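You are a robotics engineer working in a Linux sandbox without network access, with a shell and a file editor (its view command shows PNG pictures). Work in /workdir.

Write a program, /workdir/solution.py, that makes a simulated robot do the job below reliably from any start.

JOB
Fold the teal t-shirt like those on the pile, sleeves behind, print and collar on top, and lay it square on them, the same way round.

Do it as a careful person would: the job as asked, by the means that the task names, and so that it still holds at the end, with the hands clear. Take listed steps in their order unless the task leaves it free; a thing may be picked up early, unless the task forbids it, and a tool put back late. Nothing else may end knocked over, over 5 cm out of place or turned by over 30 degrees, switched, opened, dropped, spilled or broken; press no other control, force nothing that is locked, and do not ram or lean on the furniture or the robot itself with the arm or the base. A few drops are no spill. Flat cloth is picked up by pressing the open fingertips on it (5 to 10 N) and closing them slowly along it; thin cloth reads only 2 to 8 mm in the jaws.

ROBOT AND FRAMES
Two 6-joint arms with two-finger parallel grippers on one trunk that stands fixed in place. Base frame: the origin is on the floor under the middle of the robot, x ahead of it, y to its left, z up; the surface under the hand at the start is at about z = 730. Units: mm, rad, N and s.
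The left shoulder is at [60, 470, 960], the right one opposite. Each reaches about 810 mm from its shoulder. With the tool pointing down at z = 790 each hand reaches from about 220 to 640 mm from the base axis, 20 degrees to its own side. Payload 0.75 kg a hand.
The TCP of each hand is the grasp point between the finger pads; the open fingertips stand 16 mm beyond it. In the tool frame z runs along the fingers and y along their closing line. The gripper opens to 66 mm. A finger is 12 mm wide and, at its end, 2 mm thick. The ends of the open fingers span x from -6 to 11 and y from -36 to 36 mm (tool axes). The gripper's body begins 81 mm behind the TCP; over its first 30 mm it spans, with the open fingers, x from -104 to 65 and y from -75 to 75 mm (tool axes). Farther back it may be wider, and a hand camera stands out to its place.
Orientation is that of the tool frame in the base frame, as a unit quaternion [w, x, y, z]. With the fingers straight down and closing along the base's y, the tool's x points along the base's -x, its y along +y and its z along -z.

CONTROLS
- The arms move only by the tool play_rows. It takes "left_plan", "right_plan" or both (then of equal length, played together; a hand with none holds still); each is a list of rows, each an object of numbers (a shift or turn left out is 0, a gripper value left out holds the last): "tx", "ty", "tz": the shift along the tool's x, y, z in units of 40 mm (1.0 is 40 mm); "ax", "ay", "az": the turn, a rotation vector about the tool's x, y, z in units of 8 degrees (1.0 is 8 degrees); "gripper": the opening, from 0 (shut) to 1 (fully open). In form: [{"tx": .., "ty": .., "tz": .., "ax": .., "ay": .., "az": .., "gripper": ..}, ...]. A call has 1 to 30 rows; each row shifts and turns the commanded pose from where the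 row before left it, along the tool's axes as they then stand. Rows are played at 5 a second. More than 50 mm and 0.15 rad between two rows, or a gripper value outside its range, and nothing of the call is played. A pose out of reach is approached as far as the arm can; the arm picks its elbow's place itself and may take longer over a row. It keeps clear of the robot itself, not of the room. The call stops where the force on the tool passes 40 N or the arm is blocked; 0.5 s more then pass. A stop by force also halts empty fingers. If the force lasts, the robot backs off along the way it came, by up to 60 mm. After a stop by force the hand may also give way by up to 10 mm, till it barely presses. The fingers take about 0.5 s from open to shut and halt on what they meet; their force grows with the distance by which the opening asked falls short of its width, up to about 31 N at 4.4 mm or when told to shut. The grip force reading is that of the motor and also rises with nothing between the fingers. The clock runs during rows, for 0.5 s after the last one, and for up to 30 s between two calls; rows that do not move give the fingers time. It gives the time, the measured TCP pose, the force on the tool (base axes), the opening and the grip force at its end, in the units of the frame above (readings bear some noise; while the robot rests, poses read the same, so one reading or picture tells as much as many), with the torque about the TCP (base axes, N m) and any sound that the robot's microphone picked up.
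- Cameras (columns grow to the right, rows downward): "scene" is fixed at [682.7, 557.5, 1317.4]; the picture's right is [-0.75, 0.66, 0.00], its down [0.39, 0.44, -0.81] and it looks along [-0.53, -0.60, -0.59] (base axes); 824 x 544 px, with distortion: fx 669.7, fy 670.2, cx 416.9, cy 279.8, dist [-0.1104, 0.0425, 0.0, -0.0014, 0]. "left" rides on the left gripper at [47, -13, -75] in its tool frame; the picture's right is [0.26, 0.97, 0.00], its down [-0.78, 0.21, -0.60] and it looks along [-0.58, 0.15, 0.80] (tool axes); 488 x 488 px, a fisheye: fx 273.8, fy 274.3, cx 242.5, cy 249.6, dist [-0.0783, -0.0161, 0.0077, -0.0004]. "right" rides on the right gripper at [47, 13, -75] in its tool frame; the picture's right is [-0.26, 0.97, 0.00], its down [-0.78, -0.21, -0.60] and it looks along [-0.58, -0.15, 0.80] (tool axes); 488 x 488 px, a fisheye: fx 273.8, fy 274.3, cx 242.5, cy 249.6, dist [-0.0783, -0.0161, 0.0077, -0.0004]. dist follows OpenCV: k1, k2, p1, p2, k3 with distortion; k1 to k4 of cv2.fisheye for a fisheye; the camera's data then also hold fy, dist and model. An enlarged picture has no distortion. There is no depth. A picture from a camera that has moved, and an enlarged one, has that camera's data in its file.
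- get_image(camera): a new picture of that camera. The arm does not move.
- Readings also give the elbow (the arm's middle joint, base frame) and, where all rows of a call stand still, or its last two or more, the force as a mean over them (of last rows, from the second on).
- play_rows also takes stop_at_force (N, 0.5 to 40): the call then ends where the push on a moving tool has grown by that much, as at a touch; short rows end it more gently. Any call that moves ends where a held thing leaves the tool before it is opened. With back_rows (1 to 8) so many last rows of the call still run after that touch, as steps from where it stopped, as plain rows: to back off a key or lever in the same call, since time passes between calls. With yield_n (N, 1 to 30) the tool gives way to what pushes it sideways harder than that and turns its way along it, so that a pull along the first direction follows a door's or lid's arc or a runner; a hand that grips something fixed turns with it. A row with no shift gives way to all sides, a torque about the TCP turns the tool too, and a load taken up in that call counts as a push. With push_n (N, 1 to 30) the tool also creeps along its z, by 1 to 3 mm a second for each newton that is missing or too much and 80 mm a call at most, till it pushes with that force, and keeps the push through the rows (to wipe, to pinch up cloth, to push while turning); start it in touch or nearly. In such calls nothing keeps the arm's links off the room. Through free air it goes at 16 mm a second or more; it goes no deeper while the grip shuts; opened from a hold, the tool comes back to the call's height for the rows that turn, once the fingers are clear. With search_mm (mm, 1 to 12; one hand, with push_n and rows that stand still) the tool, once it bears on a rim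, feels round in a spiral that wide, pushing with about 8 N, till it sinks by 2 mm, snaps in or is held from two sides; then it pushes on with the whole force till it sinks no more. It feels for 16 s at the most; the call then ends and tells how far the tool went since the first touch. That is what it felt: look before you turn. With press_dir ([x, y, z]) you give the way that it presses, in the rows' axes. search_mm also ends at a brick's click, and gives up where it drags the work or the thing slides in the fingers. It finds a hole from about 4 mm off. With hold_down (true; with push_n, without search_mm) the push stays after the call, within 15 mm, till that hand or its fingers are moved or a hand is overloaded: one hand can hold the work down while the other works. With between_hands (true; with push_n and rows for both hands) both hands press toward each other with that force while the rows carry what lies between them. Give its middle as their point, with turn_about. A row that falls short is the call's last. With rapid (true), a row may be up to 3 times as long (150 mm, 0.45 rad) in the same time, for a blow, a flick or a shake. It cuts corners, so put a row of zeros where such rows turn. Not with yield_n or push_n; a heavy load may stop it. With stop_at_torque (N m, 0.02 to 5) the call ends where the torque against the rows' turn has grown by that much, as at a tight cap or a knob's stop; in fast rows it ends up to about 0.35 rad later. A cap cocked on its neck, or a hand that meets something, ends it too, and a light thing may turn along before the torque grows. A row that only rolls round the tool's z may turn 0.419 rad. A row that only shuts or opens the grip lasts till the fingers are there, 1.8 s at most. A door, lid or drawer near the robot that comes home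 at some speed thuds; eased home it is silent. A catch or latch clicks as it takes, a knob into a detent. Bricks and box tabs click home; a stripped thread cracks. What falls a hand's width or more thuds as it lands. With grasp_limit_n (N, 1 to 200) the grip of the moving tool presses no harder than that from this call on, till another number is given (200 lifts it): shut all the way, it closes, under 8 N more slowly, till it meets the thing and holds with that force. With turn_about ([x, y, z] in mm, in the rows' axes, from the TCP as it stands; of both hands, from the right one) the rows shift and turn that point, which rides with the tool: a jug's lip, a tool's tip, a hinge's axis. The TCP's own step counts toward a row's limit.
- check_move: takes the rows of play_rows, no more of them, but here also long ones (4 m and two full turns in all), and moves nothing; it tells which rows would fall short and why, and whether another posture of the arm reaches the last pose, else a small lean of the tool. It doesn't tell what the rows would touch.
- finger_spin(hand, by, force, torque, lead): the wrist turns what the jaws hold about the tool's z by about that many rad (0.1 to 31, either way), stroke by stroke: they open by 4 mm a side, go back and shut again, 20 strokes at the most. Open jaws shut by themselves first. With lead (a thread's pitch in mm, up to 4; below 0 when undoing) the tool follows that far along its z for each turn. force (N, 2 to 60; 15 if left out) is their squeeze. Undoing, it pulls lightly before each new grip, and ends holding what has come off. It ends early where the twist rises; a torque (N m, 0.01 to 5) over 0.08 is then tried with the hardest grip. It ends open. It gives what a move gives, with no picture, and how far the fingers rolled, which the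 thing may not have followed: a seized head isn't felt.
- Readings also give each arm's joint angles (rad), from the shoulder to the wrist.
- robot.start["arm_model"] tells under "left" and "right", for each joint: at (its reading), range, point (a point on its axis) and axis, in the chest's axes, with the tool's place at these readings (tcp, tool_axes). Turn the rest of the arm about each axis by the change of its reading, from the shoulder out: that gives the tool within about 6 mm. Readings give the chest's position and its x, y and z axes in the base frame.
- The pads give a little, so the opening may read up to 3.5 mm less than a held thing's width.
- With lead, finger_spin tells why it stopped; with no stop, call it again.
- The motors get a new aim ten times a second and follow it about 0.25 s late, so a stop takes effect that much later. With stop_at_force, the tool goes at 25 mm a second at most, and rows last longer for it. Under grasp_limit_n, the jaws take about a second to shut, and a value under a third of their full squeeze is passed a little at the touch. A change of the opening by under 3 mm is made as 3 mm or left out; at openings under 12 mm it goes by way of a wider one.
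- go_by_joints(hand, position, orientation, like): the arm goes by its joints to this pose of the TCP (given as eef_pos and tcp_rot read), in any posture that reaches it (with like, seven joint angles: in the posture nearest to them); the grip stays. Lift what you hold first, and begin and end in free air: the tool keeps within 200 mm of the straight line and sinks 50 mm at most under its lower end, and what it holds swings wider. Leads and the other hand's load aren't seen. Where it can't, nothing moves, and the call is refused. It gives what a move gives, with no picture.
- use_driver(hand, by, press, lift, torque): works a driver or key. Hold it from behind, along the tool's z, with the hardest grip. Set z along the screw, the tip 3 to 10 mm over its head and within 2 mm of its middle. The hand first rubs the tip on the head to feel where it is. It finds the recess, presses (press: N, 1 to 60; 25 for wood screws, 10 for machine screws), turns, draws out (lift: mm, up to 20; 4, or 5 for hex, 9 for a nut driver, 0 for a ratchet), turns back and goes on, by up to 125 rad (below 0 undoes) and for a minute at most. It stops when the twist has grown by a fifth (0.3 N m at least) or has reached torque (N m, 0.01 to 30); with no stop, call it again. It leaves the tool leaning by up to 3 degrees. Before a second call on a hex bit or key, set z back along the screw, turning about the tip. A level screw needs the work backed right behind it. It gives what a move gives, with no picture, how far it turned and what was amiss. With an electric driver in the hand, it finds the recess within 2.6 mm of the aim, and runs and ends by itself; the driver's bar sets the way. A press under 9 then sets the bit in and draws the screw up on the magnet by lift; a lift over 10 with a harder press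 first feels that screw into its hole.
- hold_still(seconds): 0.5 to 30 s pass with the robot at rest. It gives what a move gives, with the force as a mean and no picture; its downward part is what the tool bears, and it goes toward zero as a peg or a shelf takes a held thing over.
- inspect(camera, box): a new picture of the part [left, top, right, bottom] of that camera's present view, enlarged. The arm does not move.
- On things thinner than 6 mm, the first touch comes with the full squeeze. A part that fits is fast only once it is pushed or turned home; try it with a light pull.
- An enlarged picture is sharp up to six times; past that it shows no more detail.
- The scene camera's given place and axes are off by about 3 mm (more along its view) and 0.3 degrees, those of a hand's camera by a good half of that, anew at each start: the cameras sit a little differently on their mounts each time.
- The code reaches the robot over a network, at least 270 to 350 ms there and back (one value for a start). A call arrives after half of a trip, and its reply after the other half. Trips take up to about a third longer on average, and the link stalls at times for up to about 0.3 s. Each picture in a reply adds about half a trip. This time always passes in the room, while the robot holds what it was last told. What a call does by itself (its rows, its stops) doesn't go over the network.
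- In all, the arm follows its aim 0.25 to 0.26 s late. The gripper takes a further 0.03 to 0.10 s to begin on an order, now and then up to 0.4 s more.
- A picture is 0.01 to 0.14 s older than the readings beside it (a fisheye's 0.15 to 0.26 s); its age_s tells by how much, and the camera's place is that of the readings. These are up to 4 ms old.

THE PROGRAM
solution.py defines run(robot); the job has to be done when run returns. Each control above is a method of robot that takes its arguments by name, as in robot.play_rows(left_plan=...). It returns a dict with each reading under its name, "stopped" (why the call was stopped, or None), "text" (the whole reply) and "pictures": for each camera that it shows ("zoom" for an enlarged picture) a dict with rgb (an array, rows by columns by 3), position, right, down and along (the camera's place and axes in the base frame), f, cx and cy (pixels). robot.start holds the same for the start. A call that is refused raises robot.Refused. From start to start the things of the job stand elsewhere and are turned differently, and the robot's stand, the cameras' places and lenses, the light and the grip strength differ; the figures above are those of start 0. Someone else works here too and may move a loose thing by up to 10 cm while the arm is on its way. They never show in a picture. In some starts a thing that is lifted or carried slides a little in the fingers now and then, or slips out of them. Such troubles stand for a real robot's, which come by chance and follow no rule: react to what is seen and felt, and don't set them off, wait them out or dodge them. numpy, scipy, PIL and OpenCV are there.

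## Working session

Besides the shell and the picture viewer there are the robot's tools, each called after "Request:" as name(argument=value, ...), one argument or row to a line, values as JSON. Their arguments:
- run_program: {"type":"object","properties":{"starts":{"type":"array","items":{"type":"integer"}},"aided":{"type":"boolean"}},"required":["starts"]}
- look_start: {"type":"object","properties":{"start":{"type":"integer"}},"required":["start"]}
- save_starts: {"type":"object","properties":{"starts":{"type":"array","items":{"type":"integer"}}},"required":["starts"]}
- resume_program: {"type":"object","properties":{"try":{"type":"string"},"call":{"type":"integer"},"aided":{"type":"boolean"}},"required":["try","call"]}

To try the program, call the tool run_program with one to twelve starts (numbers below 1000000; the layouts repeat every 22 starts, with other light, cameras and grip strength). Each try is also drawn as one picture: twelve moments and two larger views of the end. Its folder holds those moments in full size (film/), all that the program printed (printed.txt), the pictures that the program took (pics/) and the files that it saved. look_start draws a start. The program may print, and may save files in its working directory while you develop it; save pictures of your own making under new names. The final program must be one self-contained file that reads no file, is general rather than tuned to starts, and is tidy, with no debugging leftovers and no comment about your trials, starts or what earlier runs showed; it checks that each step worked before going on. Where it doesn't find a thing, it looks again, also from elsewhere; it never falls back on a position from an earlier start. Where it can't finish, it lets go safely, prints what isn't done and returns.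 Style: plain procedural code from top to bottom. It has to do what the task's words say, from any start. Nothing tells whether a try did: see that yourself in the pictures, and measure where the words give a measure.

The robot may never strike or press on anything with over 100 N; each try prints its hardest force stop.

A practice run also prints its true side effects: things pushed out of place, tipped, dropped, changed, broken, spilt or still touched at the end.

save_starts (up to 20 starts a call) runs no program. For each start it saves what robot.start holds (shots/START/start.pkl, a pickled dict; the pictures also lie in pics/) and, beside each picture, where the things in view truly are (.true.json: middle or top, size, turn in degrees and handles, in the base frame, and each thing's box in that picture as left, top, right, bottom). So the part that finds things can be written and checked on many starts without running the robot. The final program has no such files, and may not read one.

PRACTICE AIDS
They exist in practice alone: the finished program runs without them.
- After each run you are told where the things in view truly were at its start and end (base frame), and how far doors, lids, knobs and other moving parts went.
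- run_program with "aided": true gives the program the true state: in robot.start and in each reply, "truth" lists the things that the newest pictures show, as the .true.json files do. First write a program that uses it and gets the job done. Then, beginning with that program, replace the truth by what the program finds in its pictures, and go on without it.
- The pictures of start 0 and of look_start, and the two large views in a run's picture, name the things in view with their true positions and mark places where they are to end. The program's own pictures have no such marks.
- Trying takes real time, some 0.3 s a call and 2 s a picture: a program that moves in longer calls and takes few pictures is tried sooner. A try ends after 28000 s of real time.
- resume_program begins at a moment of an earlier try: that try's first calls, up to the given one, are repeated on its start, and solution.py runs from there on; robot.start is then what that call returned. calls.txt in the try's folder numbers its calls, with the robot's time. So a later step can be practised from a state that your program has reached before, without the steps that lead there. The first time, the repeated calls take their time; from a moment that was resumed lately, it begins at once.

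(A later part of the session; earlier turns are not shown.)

```bash
cd /workdir/dev; cat an7.py; head -12 an5.py; cat ../src/z_film.py ../src/z_lay.py ../src/z_res.py ../src/z_cp.py; cat mkres.py; sed -n '/CP side/,/CP return/p' ../runs/033_start135/log.txt | cut -c1-250 | grep -v "^   press"
```

```text
exec(open('an5.py').read().split('for d in sys.argv')[0])
for d in sys.argv[1:]:
    L=open(d+'/log.txt').read().splitlines()
    try:
        k=[k for k,l in enumerate(L) if l.startswith('turned')][0]; s=max(i for i in range(k) if L[i].startswith('shut'))
        t=d.split('/')[-1].replace('start','').ljust(8); G=arr(re.search(r'\[(.*?)\]',[l for l in L[:s] if l.startswith('front')][-1]).group(1))
        o=own([l for l in L[:s] if l.startswith('T half')][-1]); fold=-70-float([l for l in L[:s] if l.startswith('fold')][-1].split()[1].replace('None','45'))
        for i,h in enumerate('lr'):
            P=[re.search(r"'%s': \(array\(\[(.*?)\]\), ([-\d.]+)"%h,l) for l in L[s-9:s] if 'press' in l]; P=[p for p in P if p]
            w=[re.findall(r' w([\d.]+) g(\d+)',L[j])[i] for j in (s,s+1,k)]; p=hands(L[s])[i]; e=arr(re.findall(r' e\[(.*?)\]',L[s])[i])
            t+=' | %s n%d F%4.1f z%3.0f e%2.0f a%4.0f b%4.0f w %s'%(h,len(P),float(P[-1].group(2)),p[2],e[2],*within(G,p),' '.join(('%s/%s'%x).ljust(7) for x in w))
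        print(t,'fold %.0f hem %.0f'%(fold,within(G,o[0])[0]))
    except Exception as e: print(d,repr(e))
import sys,re,glob,numpy as np
exec(open('/workdir/src/a_base.py').read())
np.set_printoptions(precision=0,suppress=True,linewidth=200)
def own(l): return np.array(eval(re.search(r'own (\[\[.*?\]\])',l).group(1)),float)
def neck(l): return np.array(eval(re.search(r'neck (\[.*?\])',l).group(1)),float)
def hands(l): return [np.array(x.split(),float) for x in re.findall(r'\| [lr] \[(.*?)\]',l)]
def arr(s): return np.array(s.replace(',',' ').split(),float)
for d in sys.argv[1:]:
    L=open(d+'/log.txt').read().splitlines()
    try:
        i=max(k for k,l in enumerate(L) if l.startswith('T flipped')); F=arr(re.search(r'\[(.*?)\]',[l for l in L[:i] if l.startswith('front')][-1]).group(1))
        o=own(L[i]); sh=hands([l for l in L[i:] if l.startswith('shut')][0])

import sys
FILM = {"fold_in_half": 3, "fold_onto_pile": 3}
_move = move
def snap(tag, p, r):
    c = state["robot"].start["pictures"]["scene"]; d = p - c["position"]; z = d @ c["along"]
    u, v, k = c["f"] * (d @ c["right"]) / z + c["cx"], c["f"] * (d @ c["down"]) / z + c["cy"], c["f"] * r / z
    box = [max(0, u - k), max(0, v - 0.8 * k), min(823, u + k), min(543, v + 0.8 * k)]
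    rep = state["robot"].inspect(camera="scene", box=[int(x) for x in box])
    t = [a for a in rep.get("truth", []) if a["name"] == "teal t-shirt"]
    log("F", tag, [pose_of(h)[0].round().astype(int).tolist() for h in HANDS], *([np.array(t[0]["own_corners"], int).tolist(), t[0]["neck"]] if t else []))
def move(*stations, pace=20, opening=None):
    who = sys._getframe(1).f_code.co_name
    if who not in FILM or pace > 15: return _move(*stations, pace=pace, opening=opening)
    path = in_steps(state["aim"], stations, pace, 0.12); n = FILM[who]
    p = np.array([340, 170, 820.]) if who == "fold_in_half" else np.r_[state["pile"][:2], 840]
    if not state.get(who): state[who] = 1; snap(who, p, 250 if who == "fold_in_half" else 200)
    for i in range(0, len(path), n):
        _move(*path[i:i + n], pace=pace + 1, opening=opening); snap(who, p, 250 if who == "fold_in_half" else 200)
def return_pile(): pass

def run(robot):
    end, half = resume(robot); log("pile", state["pile"], [state["pile"]])
    fold_onto_pile(end, half)
    travel({LEFT: REST[LEFT]}); survey(state["pile"], "laid")

def resume(robot):
    state.clear(); state.update(robot=robot, reply=robot.start)
    name = min(CP, key=lambda k: sum(np.linalg.norm(CP[k][1]["command"][h][0] - reading(h)[0]) for h in HANDS) + 20 * abs(CP[k][0] - robot.start["t"]))
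    state.update(CP[name][1]); log("RESUME", name)
    if "scene" not in robot.start["pictures"]: robot.start["pictures"]["scene"] = picture("scene")
    return CP[name][2]

CP = pickle.loads(b'\x80\x04\x95\x91\x1b\x00\x00\x00\x00\x00\x00}\x94(\x8c\x0c021_start109\x94G@hi\x99\x99\x99\x99\x9a}\x94(\x8c\x05error\x94}\x94(\x8c\x04left\x94\x8c\x16numpy._core.multiarray\x94\x8c\x0c_reconstruct\x94\x93\x94\x8c\x05numpy\x94\x8c\x07ndarray\x94\x93\x94K\x00\x85\x94C\x01b\x94\x87\x94R\x94(K\x01K\x03\x85\x94h\t\x8c\x05dtype\x94\x93\x94\x8c\x02f8\x94\x89\x88\x87\x94R\x94(K\x03\x8c\x01<\x94NNNJ\xff\xff\xff\xffJ\xff\xff\xff\xffK\x00t\x94b\x89C\x18\x80Y\xf9\xda\xfc\xfe\x07\xc0\x00\xe20\x82\xbf\x95\xeb?\x00\x97\x05j4t\x11@\x94t\x94bh\x08h\x0bK\x00\x85\x94h\r\x87\x94R\x94(K\x01K\x03K\x03\x86\x94h\x15\x89CHE\xf7\xd3\x0bk\xf0\xef?\xaa\xb7M\t\x91\x0b\xaf?\xc2ML`\x81\xcc\x86?\xc0\x1bMxh`\xaf\xbf\xd3\xd9\x05W:\xdb\xef?\xf7\xc0\xaaB\xb9v\xb2?p6%\xff\xecz{\xbf\xed\x89gDq\x9a\xb2\xbf_6:\x07(\xea\xef?\x94t\x94b\x86\x94\x8c\x05right\x94h\x08h\x0bK\x00\x85\x94h\r\x87\x94R\x94(K\x01K\x03\x85\x94h\x15\x89C\x18\x00\x1d]\xb7\xe8\n\x14\xc0\xe0\x0e \xd1^\xc3\x02\xc0\x00\xd3Oj#\xc6\x14@\x94t\x94bh\x08h\x0bK\x00\x85\x94h\r\x87\x94R\x94(K\x01K\x03K\x03\x86\x94h\x15\x89CH\xdd\xe0=\x13\x8c\xfd\xef?\x16\xed\x0e\\\xb7v\x98\xbff\xee(\xc52\xacu?R\xab\x1a\xf1G\x9a\x98?\xd8\xaf\x80\xdd\x96\xfa\xef?d\xfc\xfc\xd7\xe0\xea\x9b\xbfBO\x02R\x91\xfdr\xbfB\xfdLN\x10\n\x9c?\xb7`\xe0\x19\xd7\xfc\xef?\x94t\x94b\x86\x94u\x8c\x04pile\x94h\x08h\x0bK\x00\x85\x94h\r\x87\x94R\x94(K\x01K\x03\x85\x94h\x15\x89C\x18\x00\x00\x00\x00\x00\xb8x@fffff\xb6c\xc0333333\x19\xc0\x94t\x94b\x8c\x03aim\x94}\x94(h\x05h\x08h\x0bK\x00\x85\x94h\r\x87\x94R\x94(K\x01K\x03\x85\x94h\x15\x89C\x18\x00\x00\x00\x00\x000s@\x00\x00\x00\x00\x00\x00V\xc0\x00\x00\x00\x00\x00\xe4\x91@\x94t\x94bh\x08h\x0bK\x00\x85\x94h\r\x87\x94R\x94(K\x01K\x03K\x03\x86\x94h\x15\x89CH\xe7S\xb5.s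,\xef\xbf\xc4K\x02\xfe\xc3\xf1\xc0?>\xa7z\x8e\xb0i\xc7?@\xc0iy\xb12F\xbf>\xf7o\xf6I\xde\xe9?^\x86\xdb\xbb@\xd6\xe2\xbfmx*\x9a\xa6\xe6\xcc\xbfxI|\xf8\xbcZ\xe2\xbf\xc7\x97#X\x8a2\xe9\xbf\x94t\x94b\x86\x94h!h\x08h\x0bK\x00\x85\x94h\r\x87\x94R\x94(K\x01K\x03\x85\x94h\x15\x89C\x18\x00\x00\x00\x00\x00\xb0}@\x00\x00\x00\x00\x00\x00\\\xc0\x00\x00\x00\x00\x00\xf0\x91@\x94t\x94bh\x08h\x0bK\x00\x85\x94h\r\x87\x94R\x94(K\x01K\x03K\x03\x86\x94h\x15\x89CH\xfa\xcfzpR\x94\xef?\xd5\x16F\x1bo\xaf\xc4\xbf\x00\x00\x00\x00\x00\x00\x00\x00\xd5\x16F\x1bo\xaf\xc4\xbf\xfa\xcfzpR\x94\xef\xbf\x00\x00\x00\x00\x00\x00\x00\x00\x00\x00\x00\x00\x00\x00\x00\x00\x00\x00\x00\x00\x00\x00\x00\x00\x00\x00\x00\x00\x00\x00\xf0\xbf\x94t\x94b\x86\x94u\x8c\x07command\x94}\x94(h\x05h\x08h\x0bK\x00\x85\x94h\r\x87\x94R\x94(K\x01K\x03\x85\x94h\x15\x89C\x18U\xa5s\xe8K*s@T-K!O\x9eS\xc0\xdb\xf3\x04\xa1\xc9\x12\x92@\x94t\x94bh\x08h\x0bK\x00\x85\x94h\r\x87\x94R\x94(K\x01K\x03K\x03\x86\x94h\x15\x89CHX\x7fs\xd4\xdf\xbe\xee\xbf\xe9\xe8)\x04\xb8k\xbc?\xf39\xdc6?B\xd0?g\xbanD\x1a\x8c\xae\xbf\xear\xad\xe4^\xfc\xe9?\xc2\xe6m]\x9f\x93\xe2\xbfY\xd4\xedC\xe8S\xd1\xbf&\x1bj-^U\xe2\xbf\xad\xdd\xd0VV\xc1\xe8\xbf\x94t\x94b\x86\x94h!h\x08h\x0bK\x00\x85\x94h\r\x87\x94R\x94(K\x01K\x03\x85\x94h\x15\x89C\x18\x9e\xaa&\xc31\xa2}@\x8f\xe2\xce1+\xae\\\xc0t\xa6\xef\xc4\xf9\'\x92@\x94t\x94bh\x08h\x0bK\x00\x85\x94h\r\x87\x94R\x94(K\x01K\x03K\x03\x86\x94h\x15\x89CH\x81\xb6u\xc8\x08i\xed?\xdbJx\xbd-\xf7\xbb\xbfi\xf8\xc4\x05\xc3;\xd8?\xf6C-\x86\x8d"\xcd\xbf\xd9\xfa\xee\x04\xca\xce\xed\xbf\xdcYY\xf1\xe3(\xd2?|\x18\xa8\xb4\xe9\x96\xd4?\xac_\xfc\x94\xbe4\xd6\xbfR\xed\xdag\xef0\xec\xbf\x94t\x94b\x86\x94uuh\x08h\x0bK\x00\x85\x94h\r\x87\x94R\x94(K\x01K\x03\x85\x94h\x15\x89C\x18\xb6F\x91v\x1c\x01x@\xac(\xce\x8c\x04\x8ec\xc033333\xebu@\x94t\x94bh\x06\x8c\x06scalar\x94\x93\x94h\x15C\x08ZZ;\n\x86AU@\x94\x86\x94R\x94\x86\x94\x87\x94\x8c\x0b021_start91\x94G@j\x80\x00\x00\x00\x00\x00}\x94(h\x03}\x94(h\x05h\x08h\x0bK\x00\x85\x94h\r\x87\x94R\x94(K\x01K\x03\x85\x94h\x15\x89C\x18\xe0\x81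;A\xb6y&@\x00@\x07s\x14f\xe8?\x00\x12\xc3d\xbb\x91\n@\x94t\x94bh\x08h\x0bK\x00\x85\x94h\r\x87\x94R\x94(K\x01K\x03K\x03\x86\x94h\x15\x89CH|\xaf\xb0\xa0Z\xfe\xef?\xfe>\xb3\x11V\xfdt?8\xcf\xe5\xa0!\xd8\x93\xbf\xda[\x11g&Zy\xbf\x86\xf7\x80\x08N\xf3\xef?\xf5\xb9\x9c\xaf\x00Q\xac\xbf\xf8DB\x03\xf7\x85\x93?\xbd\xe4\x89\x93D_\xac?K\x98\x90\xd4\xeb\xf1\xef?\x94t\x94b\x86\x94h!h\x08h\x0bK\x00\x85\x94h\r\x87\x94R\x94(K\x01K\x03\x85\x94h\x15\x89C\x18\x80}FU4\xc1\x19@\xe0\xdf\xf6\x15\x18\xa2\xff\xbf\x00\xd3O\x97w$\x01@\x94t\x94bh\x08h\x0bK\x00\x85\x94h\r\x87\x94R\x94(K\x01K\x03K\x03\x86\x94h\x15\x89CH|\xde\xc2\x9fR\xfb\xef?\x19M9\xd0\x92=\xa1\xbf\x08\xa7\xf7\x84\xc1\xc1f?\x11>m\x9c\x1aL\xa1?eF\xe3\xab}\xe8\xef?\x06\xe2\xfa2\x02X\xb1\xbf:\x9fV>"\x03@\xbf\xf2\xeb\xb2\xc1\x9f[\xb1?b\x8e\xe1q%\xed\xef?\x94t\x94b\x86\x94uh/h\x08h\x0bK\x00\x85\x94h\r\x87\x94R\x94(K\x01K\x03\x85\x94h\x15\x89C\x18\xcd\xcc\xcc\xcc\xcc<y@fffffvc\xc0\x00\x00\x00\x00\x00\x00"\xc0\x94t\x94bh6}\x94(h\x05h\x08h\x0bK\x00\x85\x94h\r\x87\x94R\x94(K\x01K\x03\x85\x94h\x15\x89C\x18\x00\x00\x00\x00\x000t@\x00\x00\x00\x00\x00\x00R\xc0\x00\x00\x00\x00\x00H\x92@\x94t\x94bh\x08h\x0bK\x00\x85\x94h\r\x87\x94R\x94(K\x01K\x03K\x03\x86\x94h\x15\x89CH\xc0\xe3\x0e \xda#\xef\xbfm\xd3\xf7\x9e\xc2\xcc\xc5?\xed\\\xe0(f\xd6\xc3?\xf1\x93\xa2}2&\xa7?M\x81\xdch\xda\xa3\xe9?\x1fI\x05$|\x17\xe3\xbf\x82x*\x9a\xa6\xe6\xcc\xbfyI|\xf8\xbcZ\xe2\xbf\xc5\x97#X\x8a2\xe9\xbf\x94t\x94b\x86\x94h!h\x08h\x0bK\x00\x85\x94h\r\x87\x94R\x94(K\x01K\x03\x85\x94h\x15\x89C\x18\x00\x00\x00\x00\x00`~@\x00\x00\x00\x00\x00@[\xc0\x00\x00\x00\x00\x00\xe4\x91@\x94t\x94bh\x08h\x0bK\x00\x85\x94h\r\x87\x94R\x94(K\x01K\x03K\x03\x86\x94h\x15\x89CH\x81\x00z2\xfcL\xef?\xf5XB\xac\xd9\x9c\xca\xbf\x00\x00\x00\x00\x00\x00\x00\x00\xf5XB\xac\xd9\x9c\xca\xbf\x81\x00z2\xfcL\xef\xbf\x00\x00\x00\x00\x00\x00\x00\x00\x00\x00\x00\x00\x00\x00\x00\x00\x00\x00\x00\x00\x00\x00\x00\x00\x01\x00\x00\x00\x00\x00\xf0\xbf\x94t\x94b\x86\x94uhR}\x94(h\x05h\x08h\x0bK\x00\x85\x94h\r\x87\x94R\x94(K\x01K\x03\x85\x94h\x15\x89C\x18\xcb\x10\x8a\xf7\xfeRs@;J\x9a\x94\x92\x82O\xc0\xf8\xcd\xb9I\xb6y\x92@\x94t\x94bh\x08h\x0bK\x00\x85\x94h\r\x87\x94R\x94(K\x01K\x03K\x03\x86\x94h\x15\x89CHHB\xc2\x94\x8b:\xef\xbf\xe1\x1a\xb1[8N\xc4?\xf2\xa0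;\x13\xd5.\xc3?\x92\xac\xe5f\x15+\x98?B\xb1P"+M\xe8?2\x97\x1b\x806\xce\xe4\xbf\xc8\xe6\t\xb4\x1f\xc5\xcb\xbf\x8e_5h\xdb0\xe4\xbf\xe1h\x82\xa9\xe3\xd5\xe7\xbf\x94t\x94b\x86\x94h!h\x08h\x0bK\x00\x85\x94h\r\x87\x94R\x94(K\x01K\x03\x85\x94h\x15\x89C\x18~L\xf1 T\x97}@8F#3z\x0c\\\xc0\x99\xb0\xd0\xf5l\x1b\x92@\x94t\x94bh\x08h\x0bK\x00\x85\x94h\r\x87\x94R\x94(K\x01K\x03K\x03\x86\x94h\x15\x89CH\x03"7?\xfc\xfe\xec?h\x87L\xe0\xe6)\xc4\xbf4\xc1\x9b\x82\r \xd9?a\xf8Y\xf7\xb2K\xd1\xbfIO1\xb7\xfa\xbe\xed\xbfE\xb0&\x1cq\x0c\xd0?\x05\x88\xb8\xcd\xcc\xd3\xd4?u7\xe7\xa4\xffT\xd5\xbf \xb49u\xe0P\xec\xbf\x94t\x94b\x86\x94uuh\x08h\x0bK\x00\x85\x94h\r\x87\x94R\x94(K\x01K\x03\x85\x94h\x15\x89C\x18l\xb9x\xba\x10\x87x@vb\x9c\x05\xd5<c\xc0\x00\x00\x00\x00\x00\xc0u@\x94t\x94bhuh\x15C\x08R0O\xd7\xbf\xe4T@\x94\x86\x94R\x94\x86\x94\x87\x94\x8c\x0b021_start88\x94G@g\xb9\x99\x99\x99\x99\x9a}\x94(h\x03}\x94(h\x05h\x08h\x0bK\x00\x85\x94h\r\x87\x94R\x94(K\x01K\x03\x85\x94h\x15\x89C\x18\x00SW\t\x87\x88\x0e@\x80w\x9c\xe2\xb6\xb5\x0b\xc0\x00\x8c\xa4\xa1\x84\x8e\xee\xbf\x94t\x94bh\x08h\x0bK\x00\x85\x94h\r\x87\x94R\x94(K\x01K\x03K\x03\x86\x94h\x15\x89CH\xa9\x8876\xb1\xf4\xef?\xfb5\x11+\xcc\xc6\x8f?\xa2\xbe\x07\xe12\xb1\xa9\xbf\x17E3j7\x99\x90\xbfi\xab0\xe7.\xfe\xef?\xc2\xc5\xf8\x04\xcb\x88\x8b\xbf\xb2\xefn\xe3e\x94\xa9?t\xe7S\xd9\x83)\x8d?\xf1w53\xf0\xf4\xef?\x94t\x94b\x86\x94h!h\x08h\x0bK\x00\x85\x94h\r\x87\x94R\x94(K\x01K\x03\x85\x94h\x15\x89C\x18\x00\xcaC\x083@\xeb?\xd4l\xdf\xd9 \x7f&\xc0\x00\xdb\xe1\xe9\x99\x83\x03@\x94t\x94bh\x08h\x0bK\x00\x85\x94h\r\x87\x94R\x94(K\x01K\x03K\x03\x86\x94h\x15\x89CH\x8b\n\xd8HF\xe9\xef?\xc8\x182\xcf\xc9\xf1\xb2\xbf\x0e)\xcd\x89\xd0i\x80\xbf\xc2.\x06\'\x86\x08\xb3?T\x1c\x1d7\xc2\xda\xef?\xbed\'\xc4\x98z\xae?.\xcd2\x17WDm?\x04\xc0\x920\r\xb3\xae\xbf\xe8\xdfUa5\xf1\xef?\x94t\x94b\x86\x94uh/h\x08h\x0bK\x00\x85\x94h\r\x87\x94R\x94(K\x01K\x03\x85\x94h\x15\x89C\x18\xcd\xcc\xcc\xcc\xcc4x@fffff&d\xc0333333\xfb?\x94t\x94bh6}\x94(h\x05h\x08h\x0bK\x00\x85\x94h\r\x87\x94R\x94(K\x01K\x03\x85\x94h\x15\x89C\x18\x00\x00\x00\x00\x00pr@\x00\x00\x00\x00\x00\x80Z\xc0\x00\x00\x00\x00\x00\xf8\x91@\x94t\x94bh\x08h\x0bK\x00\x85\x94h\r\x87\x94R\x94(K\x01K\x03K\x03\x86\x94h\x15\x89CH\x9d\xbe\x9c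,\x03\xde\xee\xbfq*\xf9V\xc8\x07\x93?b\x1e/~\xef\xd5\xd0?o\xfa\xf0I\xa3p\xc1\xbf\xbd\x06\x18.\xc44\xea?(\xf8\xa8n\xc8\xd6\xe1\xbf\x7fx*\x9a\xa6\xe6\xcc\xbfxI|\xf8\xbcZ\xe2\xbf\xc4\x97#X\x8a2\xe9\xbf\x94t\x94b\x86\x94h!h\x08h\x0bK\x00\x85\x94h\r\x87\x94R\x94(K\x01K\x03\x85\x94h\x15\x89C\x18\x00\x00\x00\x00\x00\x80|@\x00\x00\x00\x00\x00\x80Y\xc0\x00\x00\x00\x00\x00\xe0\x91@\x94t\x94bh\x08h\x0bK\x00\x85\x94h\r\x87\x94R\x94(K\x01K\x03K\x03\x86\x94h\x15\x89CH\x9f\xadn6\xe4\xfd\xef?\x1e\x06\xea.Y;\x97\xbf\x00\x00\x00\x00\x00\x00\x00\x00\x1e\x06\xea.Y;\x97\xbf\x9f\xadn6\xe4\xfd\xef\xbf\x00\x00\x00\x00\x00\x00\x00\x00\x00\x00\x00\x00\x00\x00\x00\x00\x00\x00\x00\x00\x00\x00\x00\x00\x00\x00\x00\x00\x00\x00\xf0\xbf\x94t\x94b\x86\x94uhR}\x94(h\x05h\x08h\x0bK\x00\x85\x94h\r\x87\x94R\x94(K\x01K\x03\x85\x94h\x15\x89C\x18\r+\x0e\x80l\xeaq@fM\x90\x1d\xd14W\xc0\x9bP|*\x86\'\x92@\x94t\x94bh\x08h\x0bK\x00\x85\x94h\r\x87\x94R\x94(K\x01K\x03K\x03\x86\x94h\x15\x89CH\x02m\x945\x86\xef\xee\xbf\xc5\x94R\xc65y\x83\xbf=\xbd\x8b}\x91[\xd0?\xa4\xae\xba\xc9%\xb7\xc5\xbf\\d\x8aT\x80\xb1\xe8?\t\xe4D$\x8d\x9d\xe3\xbf\xc9\xc5\xac\xe0\xd4\x7f\xc8\xbf\xee|+\x1b\xbeY\xe4\xbf\xce\xa4\xcf\x95t\xec\xe7\xbf\x94t\x94b\x86\x94h!h\x08h\x0bK\x00\x85\x94h\r\x87\x94R\x94(K\x01K\x03\x85\x94h\x15\x89C\x186\x99u\xa9\x19&|@(\xbdOF\xa2\xcbW\xc0\xff\xfe]\x87w\x1a\x92@\x94t\x94bh\x08h\x0bK\x00\x85\x94h\r\x87\x94R\x94(K\x01K\x03K\x03\x86\x94h\x15\x89CH\xab\x0e=\x0eKU\xee?\x83\xd4`d\xc6\r\xaa\xbf\x91\x1c\xdf\xf4\xd1\x1f\xd4?\xe7\xbe\xe9,[\x8b\xc3\xbf\xd1\xa2gJ\xca\x0b\xee\xbf\x97.&C\xfb\xbb\xd3?@\xb1\x8aO+\xe4\xd1?\x83\xf0\xc29w\xc7\xd5\xbf\xd1\xd2\x8b\xff\xc9\xba\xec\xbf\x94t\x94b\x86\x94uuh\x08h\x0bK\x00\x85\x94h\r\x87\x94R\x94(K\x01K\x03\x85\x94h\x15\x89C\x18b+\xcdU\xe3lw@\xae^09D2d\xc033333kv@\x94t\x94bhuh\x15C\x08R\xda\xb6F\x99CT@\x94\x86\x94R\x94\x86\x94\x87\x94\x8c\x0b019_start69\x94G@j\xfc\xcc\xcc\xcc\xcc\xcd}\x94(h\x03}\x94(h\x05h\x08h\x0bK\x00\x85\x94h\r\x87\x94R\x94(K\x01K\x03\x85\x94h\x15\x89C\x18\x00C\x85i\xa3\x89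 @\x80s\x81\x85ka\r@\x80\xb7\x1fH\xc4\xc5\x12@\x94t\x94bh\x08h\x0bK\x00\x85\x94h\r\x87\x94R\x94(K\x01K\x03K\x03\x86\x94h\x15\x89CH\xe7=\xf7\xa1\x96\xfe\xef?\xe9VP\xde\xad\xabA?\xe1a\xb6\xe65\x00\x93\xbf>G\xf0I\x11\x1dY\xbf\r\x16\xef\xfe9\xf4\xef?8k\x83U\xcbm\xab\xbf\xa5r]\x84\xa5\xf1\x92?>\xceo\xf1Op\xab?\xc0G\xa0\xe1\xd2\xf2\xef?\x94t\x94b\x86\x94h!h\x08h\x0bK\x00\x85\x94h\r\x87\x94R\x94(K\x01K\x03\x85\x94h\x15\x89C\x18\x80,\x01L\xfd\xb4\x0c@\x00\xb6fWco\xca?\x80Y\xae\xcf\x0b$\x11@\x94t\x94bh\x08h\x0bK\x00\x85\x94h\r\x87\x94R\x94(K\x01K\x03K\x03\x86\x94h\x15\x89CH\tJ&{7\xfa\xef?\x83C\xfb\\7#\xa3\xbf\x9c/g\xf3\xc6\xfen?3\x10\x04\x12\xfd8\xa3?\xd1\x12s\x0b;\xe9\xef?O\xfc9\xc5\x9ay\xb0\xbf\xcb\xa9om\x1chV\xbf\x8da,\xc5\xef\x7f\xb0?\x85^\xe6\xa1\xf5\xee\xef?\x94t\x94b\x86\x94uh/h\x08h\x0bK\x00\x85\x94h\r\x87\x94R\x94(K\x01K\x03\x85\x94h\x15\x89C\x18\x9a\x99\x99\x99\x99!y@\x00\x00\x00\x00\x00`b\xc0\xcd\xcc\xcc\xcc\xcc\xcc\x10\xc0\x94t\x94bh6}\x94(h\x05h\x08h\x0bK\x00\x85\x94h\r\x87\x94R\x94(K\x01K\x03\x85\x94h\x15\x89C\x18\x00\x00\x00\x00\x00\xa0s@\x00\x00\x00\x00\x00@R\xc0\x00\x00\x00\x00\x008\x92@\x94t\x94bh\x08h\x0bK\x00\x85\x94h\r\x87\x94R\x94(K\x01K\x03K\x03\x86\x94h\x15\x89CH<\xa1\x12\t\xe3&\xef\xbfH\n\xd2\x01bH\xba?\xee\xfd\x8d5|(\xca?\xb2\x8e\x8a;\xaa\x9f\xa2\xbf\xb2\xd9\x0fM\x94\x01\xea?-6\xc1@\x1b\x9c\xe2\xbfnx*\x9a\xa6\xe6\xcc\xbfyI|\xf8\xbcZ\xe2\xbf\xc6\x97#X\x8a2\xe9\xbf\x94t\x94b\x86\x94h!h\x08h\x0bK\x00\x85\x94h\r\x87\x94R\x94(K\x01K\x03\x85\x94h\x15\x89C\x18\x00\x00\x00\x00\x00\xb0}@\x00\x00\x00\x00\x00@W\xc0\x00\x00\x00\x00\x00\xd4\x91@\x94t\x94bh\x08h\x0bK\x00\x85\x94h\r\x87\x94R\x94(K\x01K\x03K\x03\x86\x94h\x15\x89CH\x04\xd9\x80Tg\xbf\xef?\xdb[\xa1]\xeb\n\xc0\xbf\x00\x00\x00\x00\x00\x00\x00\x00\xdb[\xa1]\xeb\n\xc0\xbf\x04\xd9\x80Tg\xbf\xef\xbf\x00\x00\x00\x00\x00\x00\x00\x00\x00\x00\x00\x00\x00\x00\x00\x00\x00\x00\x00\x00\x00\x00\x00\x00\x01\x00\x00\x00\x00\x00\xf0\xbf\x94t\x94b\x86\x94uhR}\x94(h\x05h\x08h\x0bK\x00\x85\x94h\r\x87\x94R\x94(K\x01K\x03\x85\x94h\x15\x89C\x18\xec\xb9H\xeca\xe7r@\xd6\xe4\x13\xf4\x87\xd7P\xc00G\xb0\x14ej\x92@\x94t\x94bh\x08h\x0bK\x00\x85\x94h\r\x87\x94R\x94(K\x01K\x03K\x03\x86\x94h\x15\x89CH\xcb+-JFG\xef\xbf\xe9\x8e\xf6\x9f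,>\xb7?\x135\x8f\xf03g\xc8?p\xeaVF\xa2\x0f\xa9\xbfO\x7f\x06E\xa7\xfc\xe8?\x04\x9bk\x9c\x0c\xee\xe3\xbf\xc0i\x93F\xfcJ\xca\xbf\xcb\x10C]r\xc7\xe3\xbf\xbag\xd9\xa4\x01H\xe8\xbf\x94t\x94b\x86\x94h!h\x08h\x0bK\x00\x85\x94h\r\x87\x94R\x94(K\x01K\x03\x85\x94h\x15\x89C\x18{q\x97\xbb\xd7\x17}@\x91\x19XY}\xa5X\xc0\x99\xb0\xd0\xf5l\x0b\x92@\x94t\x94bh\x08h\x0bK\x00\x85\x94h\r\x87\x94R\x94(K\x01K\x03K\x03\x86\x94h\x15\x89CH\x92\x81\xdbe\xbem\xed?\xdeK\x14\xe0\xc7\x87\xb5\xbf\xcc"\xe2\xaf\x80\x8d\xd8?\x0e,\xa6\xe3\xd9:\xc9\xbf\xb2\x01\xe0\xaa\xe62\xee\xbf\xbe\xad\x94\xb9\xe3\xff\xd0?b\x08\x04\xd5\xb4\xbd\xd5?9\x1a\x8c1 y\xd4\xbf\t\x95\xc4\x81\x7fM\xec\xbf\x94t\x94b\x86\x94uuh\x08h\x0bK\x00\x85\x94h\r\x87\x94R\x94(K\x01K\x03\x85\x94h\x15\x89C\x189DB\x19.Jx@!@\xf9p\\@b\xc0\xcd\xcc\xcc\xcc\xcc\x0cv@\x94t\x94bhuh\x15C\x08|\x877a\xe6@T@\x94\x86\x94R\x94\x86\x94\x87\x94\x8c\x0b019_start74\x94G@j\xb9\x99\x99\x99\x99\x9a}\x94(h\x03}\x94(h\x05h\x08h\x0bK\x00\x85\x94h\r\x87\x94R\x94(K\x01K\x03\x85\x94h\x15\x89C\x18\x80\xb9\xf19L\xa5\n@\x00\xf5\t\x13\xcc&\x1d@\x00\xf8I\xe6\x91C\x05@\x94t\x94bh\x08h\x0bK\x00\x85\x94h\r\x87\x94R\x94(K\x01K\x03K\x03\x86\x94h\x15\x89CH\xfe\x8b|tB\xfc\xef?\x90a\x94\x1bt\x93\x8d\xbf;\xf1a\xdb\x8e-\x9b?D\x1e\xf6\xb4\x08=\x8e?\x98\x91C\x96\x83\xfe\xef?9\xdc\xf0e\xf5\xa3\x88\xbfkt\x9d\x82\xbf\xfe\x9a\xbfM\x19yt\x88n\x89?!\x07\x97a\x85\xfc\xef?\x94t\x94b\x86\x94h!h\x08h\x0bK\x00\x85\x94h\r\x87\x94R\x94(K\x01K\x03\x85\x94h\x15\x89C\x18\x00|=k\xda\xac\xdc?\x80\x7f\xed\xee\x8e\x8a\x11\xc0\x00\x10\xd8\xbcb\x17\xf3?\x94t\x94bh\x08h\x0bK\x00\x85\x94h\r\x87\x94R\x94(K\x01K\x03K\x03\x86\x94h\x15\x89CH\x8f)\xab\xf0\x8e\xf0\xef?\x89g#?g\n\xa7?"\x141\x9co]\xa5?[M\xc6\x1fZ2\xa6\xbf\x95%?\xd4\xdd\xf1\xef?\xba\xf9\xf5{\\F\xa4\xbf\n{\xe7\x88\x92=\xa6\xbf\n#\x120vO\xa3?\xc5\x1f\xff\xfen\xf2\xef?\x94t\x94b\x86\x94uh/h\x08h\x0bK\x00\x85\x94h\r\x87\x94R\x94(K\x01K\x03\x85\x94h\x15\x89C\x18\x00\x00\x00\x00\x00hx@33333\x93e\xc0\x00\x00\x00\x00\x00\x00%\xc0\x94t\x94bh6}\x94(h\x05h\x08h\x0bK\x00\x85\x94h\r\x87\x94R\x94(K\x01K\x03\x85\x94h\x15\x89C\x18\x00\x00\x00\x00\x00`s@\x00\x00\x00\x00\x00\xc0V\xc0\x00\x00\x00\x00\x00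 \x92@\x94t\x94bh\x08h\x0bK\x00\x85\x94h\r\x87\x94R\x94(K\x01K\x03K\x03\x86\x94h\x15\x89CH\x96EL\xb8l\x17\xef\xbf\x1d\xd5\rj"z\xc8?\xc2\xc1\xda\xab\xe6\xd4\xc1?\x82d\x1eh\x83\x17\xb2?\x01\xe0\xed\x02\x15}\xe9?\x85\x97\xb8Z\x0b7\xe3\xbfqx*\x9a\xa6\xe6\xcc\xbfyI|\xf8\xbcZ\xe2\xbf\xc7\x97#X\x8a2\xe9\xbf\x94t\x94b\x86\x94h!h\x08h\x0bK\x00\x85\x94h\r\x87\x94R\x94(K\x01K\x03\x85\x94h\x15\x89C\x18\x00\x00\x00\x00\x00 }@\x00\x00\x00\x00\x00\x00`\xc0\x00\x00\x00\x00\x00\xe4\x91@\x94t\x94bh\x08h\x0bK\x00\x85\x94h\r\x87\x94R\x94(K\x01K\x03K\x03\x86\x94h\x15\x89CH\xce\x1b\xf7\x85\xa7\x1d\xef?\xd0\xfb\x94\xa5\x89\xe1\xcd\xbf\x00\x00\x00\x00\x00\x00\x00\x00\xd0\xfb\x94\xa5\x89\xe1\xcd\xbf\xce\x1b\xf7\x85\xa7\x1d\xef\xbf\x00\x00\x00\x00\x00\x00\x00\x00\x00\x00\x00\x00\x00\x00\x00\x00\x00\x00\x00\x00\x00\x00\x00\x00\x00\x00\x00\x00\x00\x00\xf0\xbf\x94t\x94b\x86\x94uhR}\x94(h\x05h\x08h\x0bK\x00\x85\x94h\r\x87\x94R\x94(K\x01K\x03\x85\x94h\x15\x89C\x18\xa5t\x0fN"\x00s@\x03F\x1d\x1f\x82\xedU\xc0\xfcN8\xd1\xd3N\x92@\x94t\x94bh\x08h\x0bK\x00\x85\x94h\r\x87\x94R\x94(K\x01K\x03K\x03\x86\x94h\x15\x89CHE3]~\xf3\x8c\xee\xbf\n\xb8\x90\x17f\xbb\xce?\xd4\xb7\xd6rJ\x7f\xc6?6\xae\xc1\x94|\x97\xaf?\x9e\xe3\x17\x95_\x9a\xe7?i\xb6\xce\xcct\x84\xe5\xbf\x10z\x12\xbe\x1a\xa1\xd2\xbf\xd8p_x\x1d2\xe4\xbf\xd0\x87\xc3\xb2\x0c\x02\xe7\xbf\x94t\x94b\x86\x94h!h\x08h\x0bK\x00\x85\x94h\r\x87\x94R\x94(K\x01K\x03\x85\x94h\x15\x89C\x18\x0f\x0b\xee=T\xcc|@\x96\xf8\xca^\x1c\xe9_\xc0\xcdX0\x8d\xe9\x1e\x92@\x94t\x94bh\x08h\x0bK\x00\x85\x94h\r\x87\x94R\x94(K\x01K\x03K\x03\x86\x94h\x15\x89CH\x0cc\xe2\xfa\xe8\xf2\xed?P\x87\xcad\xe8\xa7\xc0\xbfJ{\xd8\xbb9\xf3\xd4?\x9b\xe0\x04Y\x1e3\xcb\xbf\xbd-3\x8b\xf4c\xee\xbf\xbc\n\xc7\xdeyq\xcd?\xe7\x80\x97U\x0f\xfb\xd1?1\xb8\xbd\x8a\xd7:\xd2\xbf\xeb\x9a&B\xcbS\xed\xbf\x94t\x94b\x86\x94uuh\x08h\x0bK\x00\x85\x94h\r\x87\x94R\x94(K\x01K\x03\x85\x94h\x15\x89C\x18\x84\xdb\x87\xd1\x04|w@J\xa7?\x19\xba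;e\xc0\x00\x00\x00\x00\x00\xa8u@\x94t\x94bhuh\x15C\x08\xef!:\ng T@\x94\x86\x94R\x94\x86\x94\x87\x94\x8c\x0b019_start84\x94G@g333333}\x94(h\x03}\x94(h\x05h\x08h\x0bK\x00\x85\x94h\r\x87\x94R\x94(K\x01K\x03\x85\x94h\x15\x89C\x18\xe0\x99\x054;\xbc#@\x00\x19/1\xf5\x19\x1f@\x00\xe57\xd3\xf9\x96\x16@\x94t\x94bh\x08h\x0bK\x00\x85\x94h\r\x87\x94R\x94(K\x01K\x03K\x03\x86\x94h\x15\x89CHw\x0cQ\xfbz\xfb\xef?\xb4\x85\x06\xbd\x915\x82?\xf8\xc5lZmb\xa0\xbf\xc0\xd1\xb9$\xa9`\x87\xbf\x8f\x1a\xe3\xc0~\xe5\xef?\x0c\x17O\xbf0^\xb4\xbfAa\xfc%E\xf0\x9f?x\xca\xb8\xc7@s\xb4?;h\xa4R\xd2\xe1\xef?\x94t\x94b\x86\x94h!h\x08h\x0bK\x00\x85\x94h\r\x87\x94R\x94(K\x01K\x03\x85\x94h\x15\x89C\x18\x00\x84\x1e\r\x8b\x80\xea?\x18\x98!\x0f\x83\x0e$\xc0\x00\x02\x93\x12L\x8b\xf7?\x94t\x94bh\x08h\x0bK\x00\x85\x94h\r\x87\x94R\x94(K\x01K\x03K\x03\x86\x94h\x15\x89CHe\xa8\xfcC\xb9\xf2\xef?\xdc\xa7\xaa5\xe67\x97?\x808\xd9=\x95\xb9\xaa?\xdcU_\x91p9\x96\xbf\xb0S\xa8\xce\x93\xfc\xef?Ll\xd3\x0b\x0b\x8c\x93\xbf\xe4\xa5Y\xb1t\xef\xaa\xbf\xae\xc20\xff\xf5Z\x92?\xe7\xd4\n\x85V\xf3\xef?\x94t\x94b\x86\x94uh/h\x08h\x0bK\x00\x85\x94h\r\x87\x94R\x94(K\x01K\x03\x85\x94h\x15\x89C\x18\xcd\xcc\xcc\xcc\xcc\xfcw@\xcd\xcc\xcc\xcc\xccld\xc0\xcd\xcc\xcc\xcc\xcc\xcc\x1c\xc0\x94t\x94bh6}\x94(h\x05h\x08h\x0bK\x00\x85\x94h\r\x87\x94R\x94(K\x01K\x03\x85\x94h\x15\x89C\x18\x00\x00\x00\x00\x00\xc0r@\x00\x00\x00\x00\x00\xc0U\xc0\x00\x00\x00\x00\x00L\x92@\x94t\x94bh\x08h\x0bK\x00\x85\x94h\r\x87\x94R\x94(K\x01K\x03K\x03\x86\x94h\x15\x89CH1\xf9Ju\x8d+\xef\xbf\x94\xc3\xd1\xd4M\x91\xc2?\x10\xe1T\xbc\xf89\xc6?\x83\x03_o^\xf3\x8d?n}\xdc2p\xcc\xe9?bF\x0b\xb41\xed\xe2\xbfyx*\x9a\xa6\xe6\xcc\xbfxI|\xf8\xbcZ\xe2\xbf\xc5\x97#X\x8a2\xe9\xbf\x94t\x94b\x86\x94h!h\x08h\x0bK\x00\x85\x94h\r\x87\x94R\x94(K\x01K\x03\x85\x94h\x15\x89C\x18\x00\x00\x00\x00\x00\xb0|@\x00\x00\x00\x00\x00\x80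]\xc0\x00\x00\x00\x00\x00\xf8\x91@\x94t\x94bh\x08h\x0bK\x00\x85\x94h\r\x87\x94R\x94(K\x01K\x03K\x03\x86\x94h\x15\x89CH\x0b\x08\xa3\xc9\x87~\xef?\x99\x89%x\xb6\xaa\xc6\xbf\x00\x00\x00\x00\x00\x00\x00\x00\x99\x89%x\xb6\xaa\xc6\xbf\x0b\x08\xa3\xc9\x87~\xef\xbf\x00\x00\x00\x00\x00\x00\x00\x00\x00\x00\x00\x00\x00\x00\x00\x00\x00\x00\x00\x00\x00\x00\x00\x00\x01\x00\x00\x00\x00\x00\xf0\xbf\x94t\x94b\x86\x94uhR}\x94(h\x05h\x08h\x0bK\x00\x85\x94h\r\x87\x94R\x94(K\x01K\x03\x85\x94h\x15\x89C\x18\xd4\xf4\xdb6\xeb\xf2q@\xb0\xa4\xcb\xffz:U\xc0I*\xe2X\xff|\x92@\x94t\x94bh\x08h\x0bK\x00\x85\x94h\r\x87\x94R\x94(K\x01K\x03K\x03\x86\x94h\x15\x89CH\x9d6\xb67\xb7J\xef\xbf\x8d\xee\xed\\\xbc\x0e\xc0?3\xf8\xb1\x908n\xc5?\x10r\xb9\x9c\xae\x1f\x95\xbf\xce\xb1m]E\xa2\xe7?w\x8e1\xb6_\x90\xe5\xbf\xc5fb\x0e\x03\xa6\xca\xbf\x16\xb1\xaf&\x812\xe5\xbf\x1c\x04\x08\xa1.\x07\xe7\xbf\x94t\x94b\x86\x94h!h\x08h\x0bK\x00\x85\x94h\r\x87\x94R\x94(K\x01K\x03\x85\x94h\x15\x89C\x18\xb2\xfcJ\xab\xaaT|@\x13\xcfps\xb9\x11\\\xc0\xff\xfe]\x87w2\x92@\x94t\x94bh\x08h\x0bK\x00\x85\x94h\r\x87\x94R\x94(K\x01K\x03K\x03\x86\x94h\x15\x89CHI\xe8l\xf74\xe1\xed?<\xf6\x0e\xd4\xff\xc1\xb6\xbf\xdaF\xee\xd3\xe50\xd6?f\xfd\xa5\xda\xc6\xe1\xc7\xbf\x08O\x06\xc5LR\xee\xbfd\xebbp\xc9\x9b\xd0? \xd6\xeb\xa4\xf0\x8c\xd3?w i%\xff\xa5\xd3\xbf\xc0\xe1^y\xda\xd7\xec\xbf\x94t\x94b\x86\x94uuh\x08h\x0bK\x00\x85\x94h\r\x87\x94R\x94(K\x01K\x03\x85\x94h\x15\x89C\x18\xed\xe7\xa6:@Fw@\xe5\x9c\x1fh\xad>d\xc0\xcd\xcc\xcc\xcc\xcc\xdcu@\x94t\x94bhuh\x15C\x08\xf0\xc0]\xc6\xff<T@\x94\x86\x94R\x94\x86\x94\x87\x94u.')
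# mkres.py tag runs... : writes src/z_cp.py with the states to resume from; prints try and call
import sys,re,os,pickle,numpy as np
tag,runs=sys.argv[1],sys.argv[2:]
from st2 import calib2
G={}; exec(open('/workdir/src/a_base.py').read()+open('/workdir/src/c_move.py').read()+open('/workdir/src/e_job.py').read(),G); G['log']=lambda *a:None
arr=lambda s:np.array(s.replace(',',' ').split(),float)
T={}
for d in runs:
    calls=[l.split() for l in open(d+'/calls.txt') if re.match(r'\d+ ',l)]
    f=d+'/cp_%s.pkl'%tag
    if os.path.exists(f): t,keep,args=pickle.load(open(f,'rb'))
    else:
        L=open(d+'/log.txt').read().splitlines(); k=[i for i,l in enumerate(L) if l.startswith('turned')][0]
        last=lambda p:[l for l in L[:k] if l.startswith(p)][-1]
        pile=arr(re.search(r'\[(.*?)\]',last('pile')).group(1)); fold=-70-float(last('fold').split()[1])
        g=(61,min(fold+16,-99)); end=np.array([*G['at'](pile,np.mean(g)-(fold+104)/2+2,0)[:2],pile[2]+357])
        h=[arr(x) for x in re.findall(r'\| [lr] \[(.*?)\]',last('shut'))]; half=np.linalg.norm((h[0]-h[1])[:2])/2+1
        C=calib2(d); G['state']['error']=err={s:(C[s][1],C[s][0]) for s in C if s!='scene'}
        st=G['in_file'](end,half,60,772+375,1); P=[arr(x) for x in re.findall(r'\| [lr] \[(.*?)\]',L[k])]; E=[arr(x) for x in re.findall(r' e\[(.*?)\]',L[k])]
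        aim={s:(p-e,st[s][1]) for s,p,e in zip(('left','right'),P,E)}
        keep=dict(error=err,pile=pile,aim=aim,command={s:G['as_read'](s,a[0],G['eased'](s,*a)) for s,a in aim.items()}); args=(end,half)
        t=float(re.search(r't=(\d+)',L[k]).group(1)); t=min((float(c[1]) for c in calls if c[3]=='play_rows'),key=lambda x:abs(x-t))
    c=min((c for c in calls if c[3]=='play_rows'),key=lambda c:abs(float(c[1])-t)); T[os.path.basename(d)]=(t,keep,args); print(os.path.basename(d),'call',c[0],t)
open('/workdir/src/z_cp.py','w').write('\nCP = pickle.loads(%r)\n'%pickle.dumps(T))
CP side 165.5
  print right [ 400.  -156.5   -6.1] 0.8 0.9
  print scene [ 395.9 -165.1   -6.9] 0.8 0.9
pile [ 399.  -158.5   -6.3] [array([ 401., -157.,   -6.]), array([ 418., -185.,   -7.])]
  print left [419.4 178.5 177.8] 0.8 0.9
  print right [415.8 174.6 176.4] 0.7 0.8
  print scene [417.1 172.3 177.6] 0.8 0.9
front [417.4 176.6 175. ]
T half top 764.0 corners [[493, 365], [319, 318], [328, 4], [511, 10]] own [[328, 5, 732], [319, 318, 741], [438, 355, 731], [383, -27, 746]] neck [316.0, 181.0, 736.0] open 0.5
fold 47.0 cloth to y -106.0
changed [0, 57]
shut t=198/926  | l [512  63 736] e[ 9  0 16] F[10 -7 10] w5.3 g24 | r [349  81 742] e[ 6  6 14] F[ -2 -13   9] w7.9 g6
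hung t=204/988  | l [ 515   84 1086] e[  3  -1 -23] F[ 6 -5 -2] w5.1 g22 | r [ 352  103 1084] e[  4   5 -26] F[ 3  3 -7] w7.3 g3
turned t=213/1095  | l [ 320  -84 1149] e[ 6  6 -1] F[-1 10 -3] w4.6 g21 | r [ 474 -110 1149] e[-4  1  6] F[-8 -6 -3] w4.8 g33
T turned top 1178.0 corners [[542, -83], [300, -83], [309, -109], [543, -128]] own [[502, -112, 1100], [545, -94, 947], [463, -138, 834], [427, -89, 1034]] neck [521.0, -124.0, 1092.0] open 0.1
CP lay 213.2
laid t=226/1223  | l [326 -61 787] e[  8  10 -16] F[ 3 -2 -6] w4.6 g21 | r [477 -91 792] e[-4  6 -1] F[5 8 3] w4.7 g33
T laid top 818.0 corners [[506, -80], [296, -61], [330, -256], [525, -220]] own [[490, -139, 776], [499, -177, 773], [460, -163, 773], [413, -182, 792]] neck [516.0, -165.0, 779.0] open 0.3
pat t=242/1279  | l [330 331 997] e[ 0  1 -3] F[ 8 -5 -1] w65.6 g0 | r [337 -81 786] e[2 4 9] F[1 1 5] w39.6 g0
pat t=247/1298  | l [329 332 997] e[-1  2 -3] F[ 6 -4 -1] w65.6 g0 | r [408 -87 786] e[1 6 9] F[1 2 5] w39.6 g0
pat t=252/1320  | l [329 332 998] e[-1  2 -2] F[ 6 -3 -1] w65.6 g0 | r [474 -95 786] e[2 4 9] F[2 2 4] w39.7 g0
pat t=258/1347  | l [329 332 998] e[-1  2 -2] F[ 5 -3 -2] w65.6 g0 | r [ 461 -225  786] e[3 6 9] F[2 2 8] w39.6 g0
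pat t=263/1372  | l [329 332 999] e[-1  2 -1] F[ 4 -2 -1] w65.6 g0 | r [ 395 -220  787] e[ 3  4 10] F[2 1 8] w39.6 g0
pat t=268/1397  | l [329 332 999] e[-1  2 -1] F[ 3 -1 -1] w65.6 g0 | r [ 323 -211  785] e[3 5 8] F[0 1 6] w39.7 g0
pat t=274/1416  | l [329 333 999] e[-1  3 -1] F[ 3 -2 -1] w65.6 g0 | r [ 330 -146  786] e[2 4 9] F[1 1 5] w39.7 g0
  print right [ 411.5 -173.4   -2.9] 0.8 0.9
  print scene [ 426.2 -190.5   -8.5] 0.8 0.5
pile [ 412.9 -175.    -3.5] [array([ 401., -157.,   -7.]), array([ 418., -185.,   -7.])]
packet [ 15.6 -14.9] 2.9
T laid top 810.0 corners [[510, -74], [304, -63], [327, -261], [518, -232]] own [[489, -140, 773], [497, -179, 773], [460, -164, 773], [413, -183, 790]] neck [510.0, -176.0, 781.0] open 0.3
S laid pile [array([ 401., -157.,   -7.]), array([ 418., -185.,   -7.])]
CP return 284.0
```

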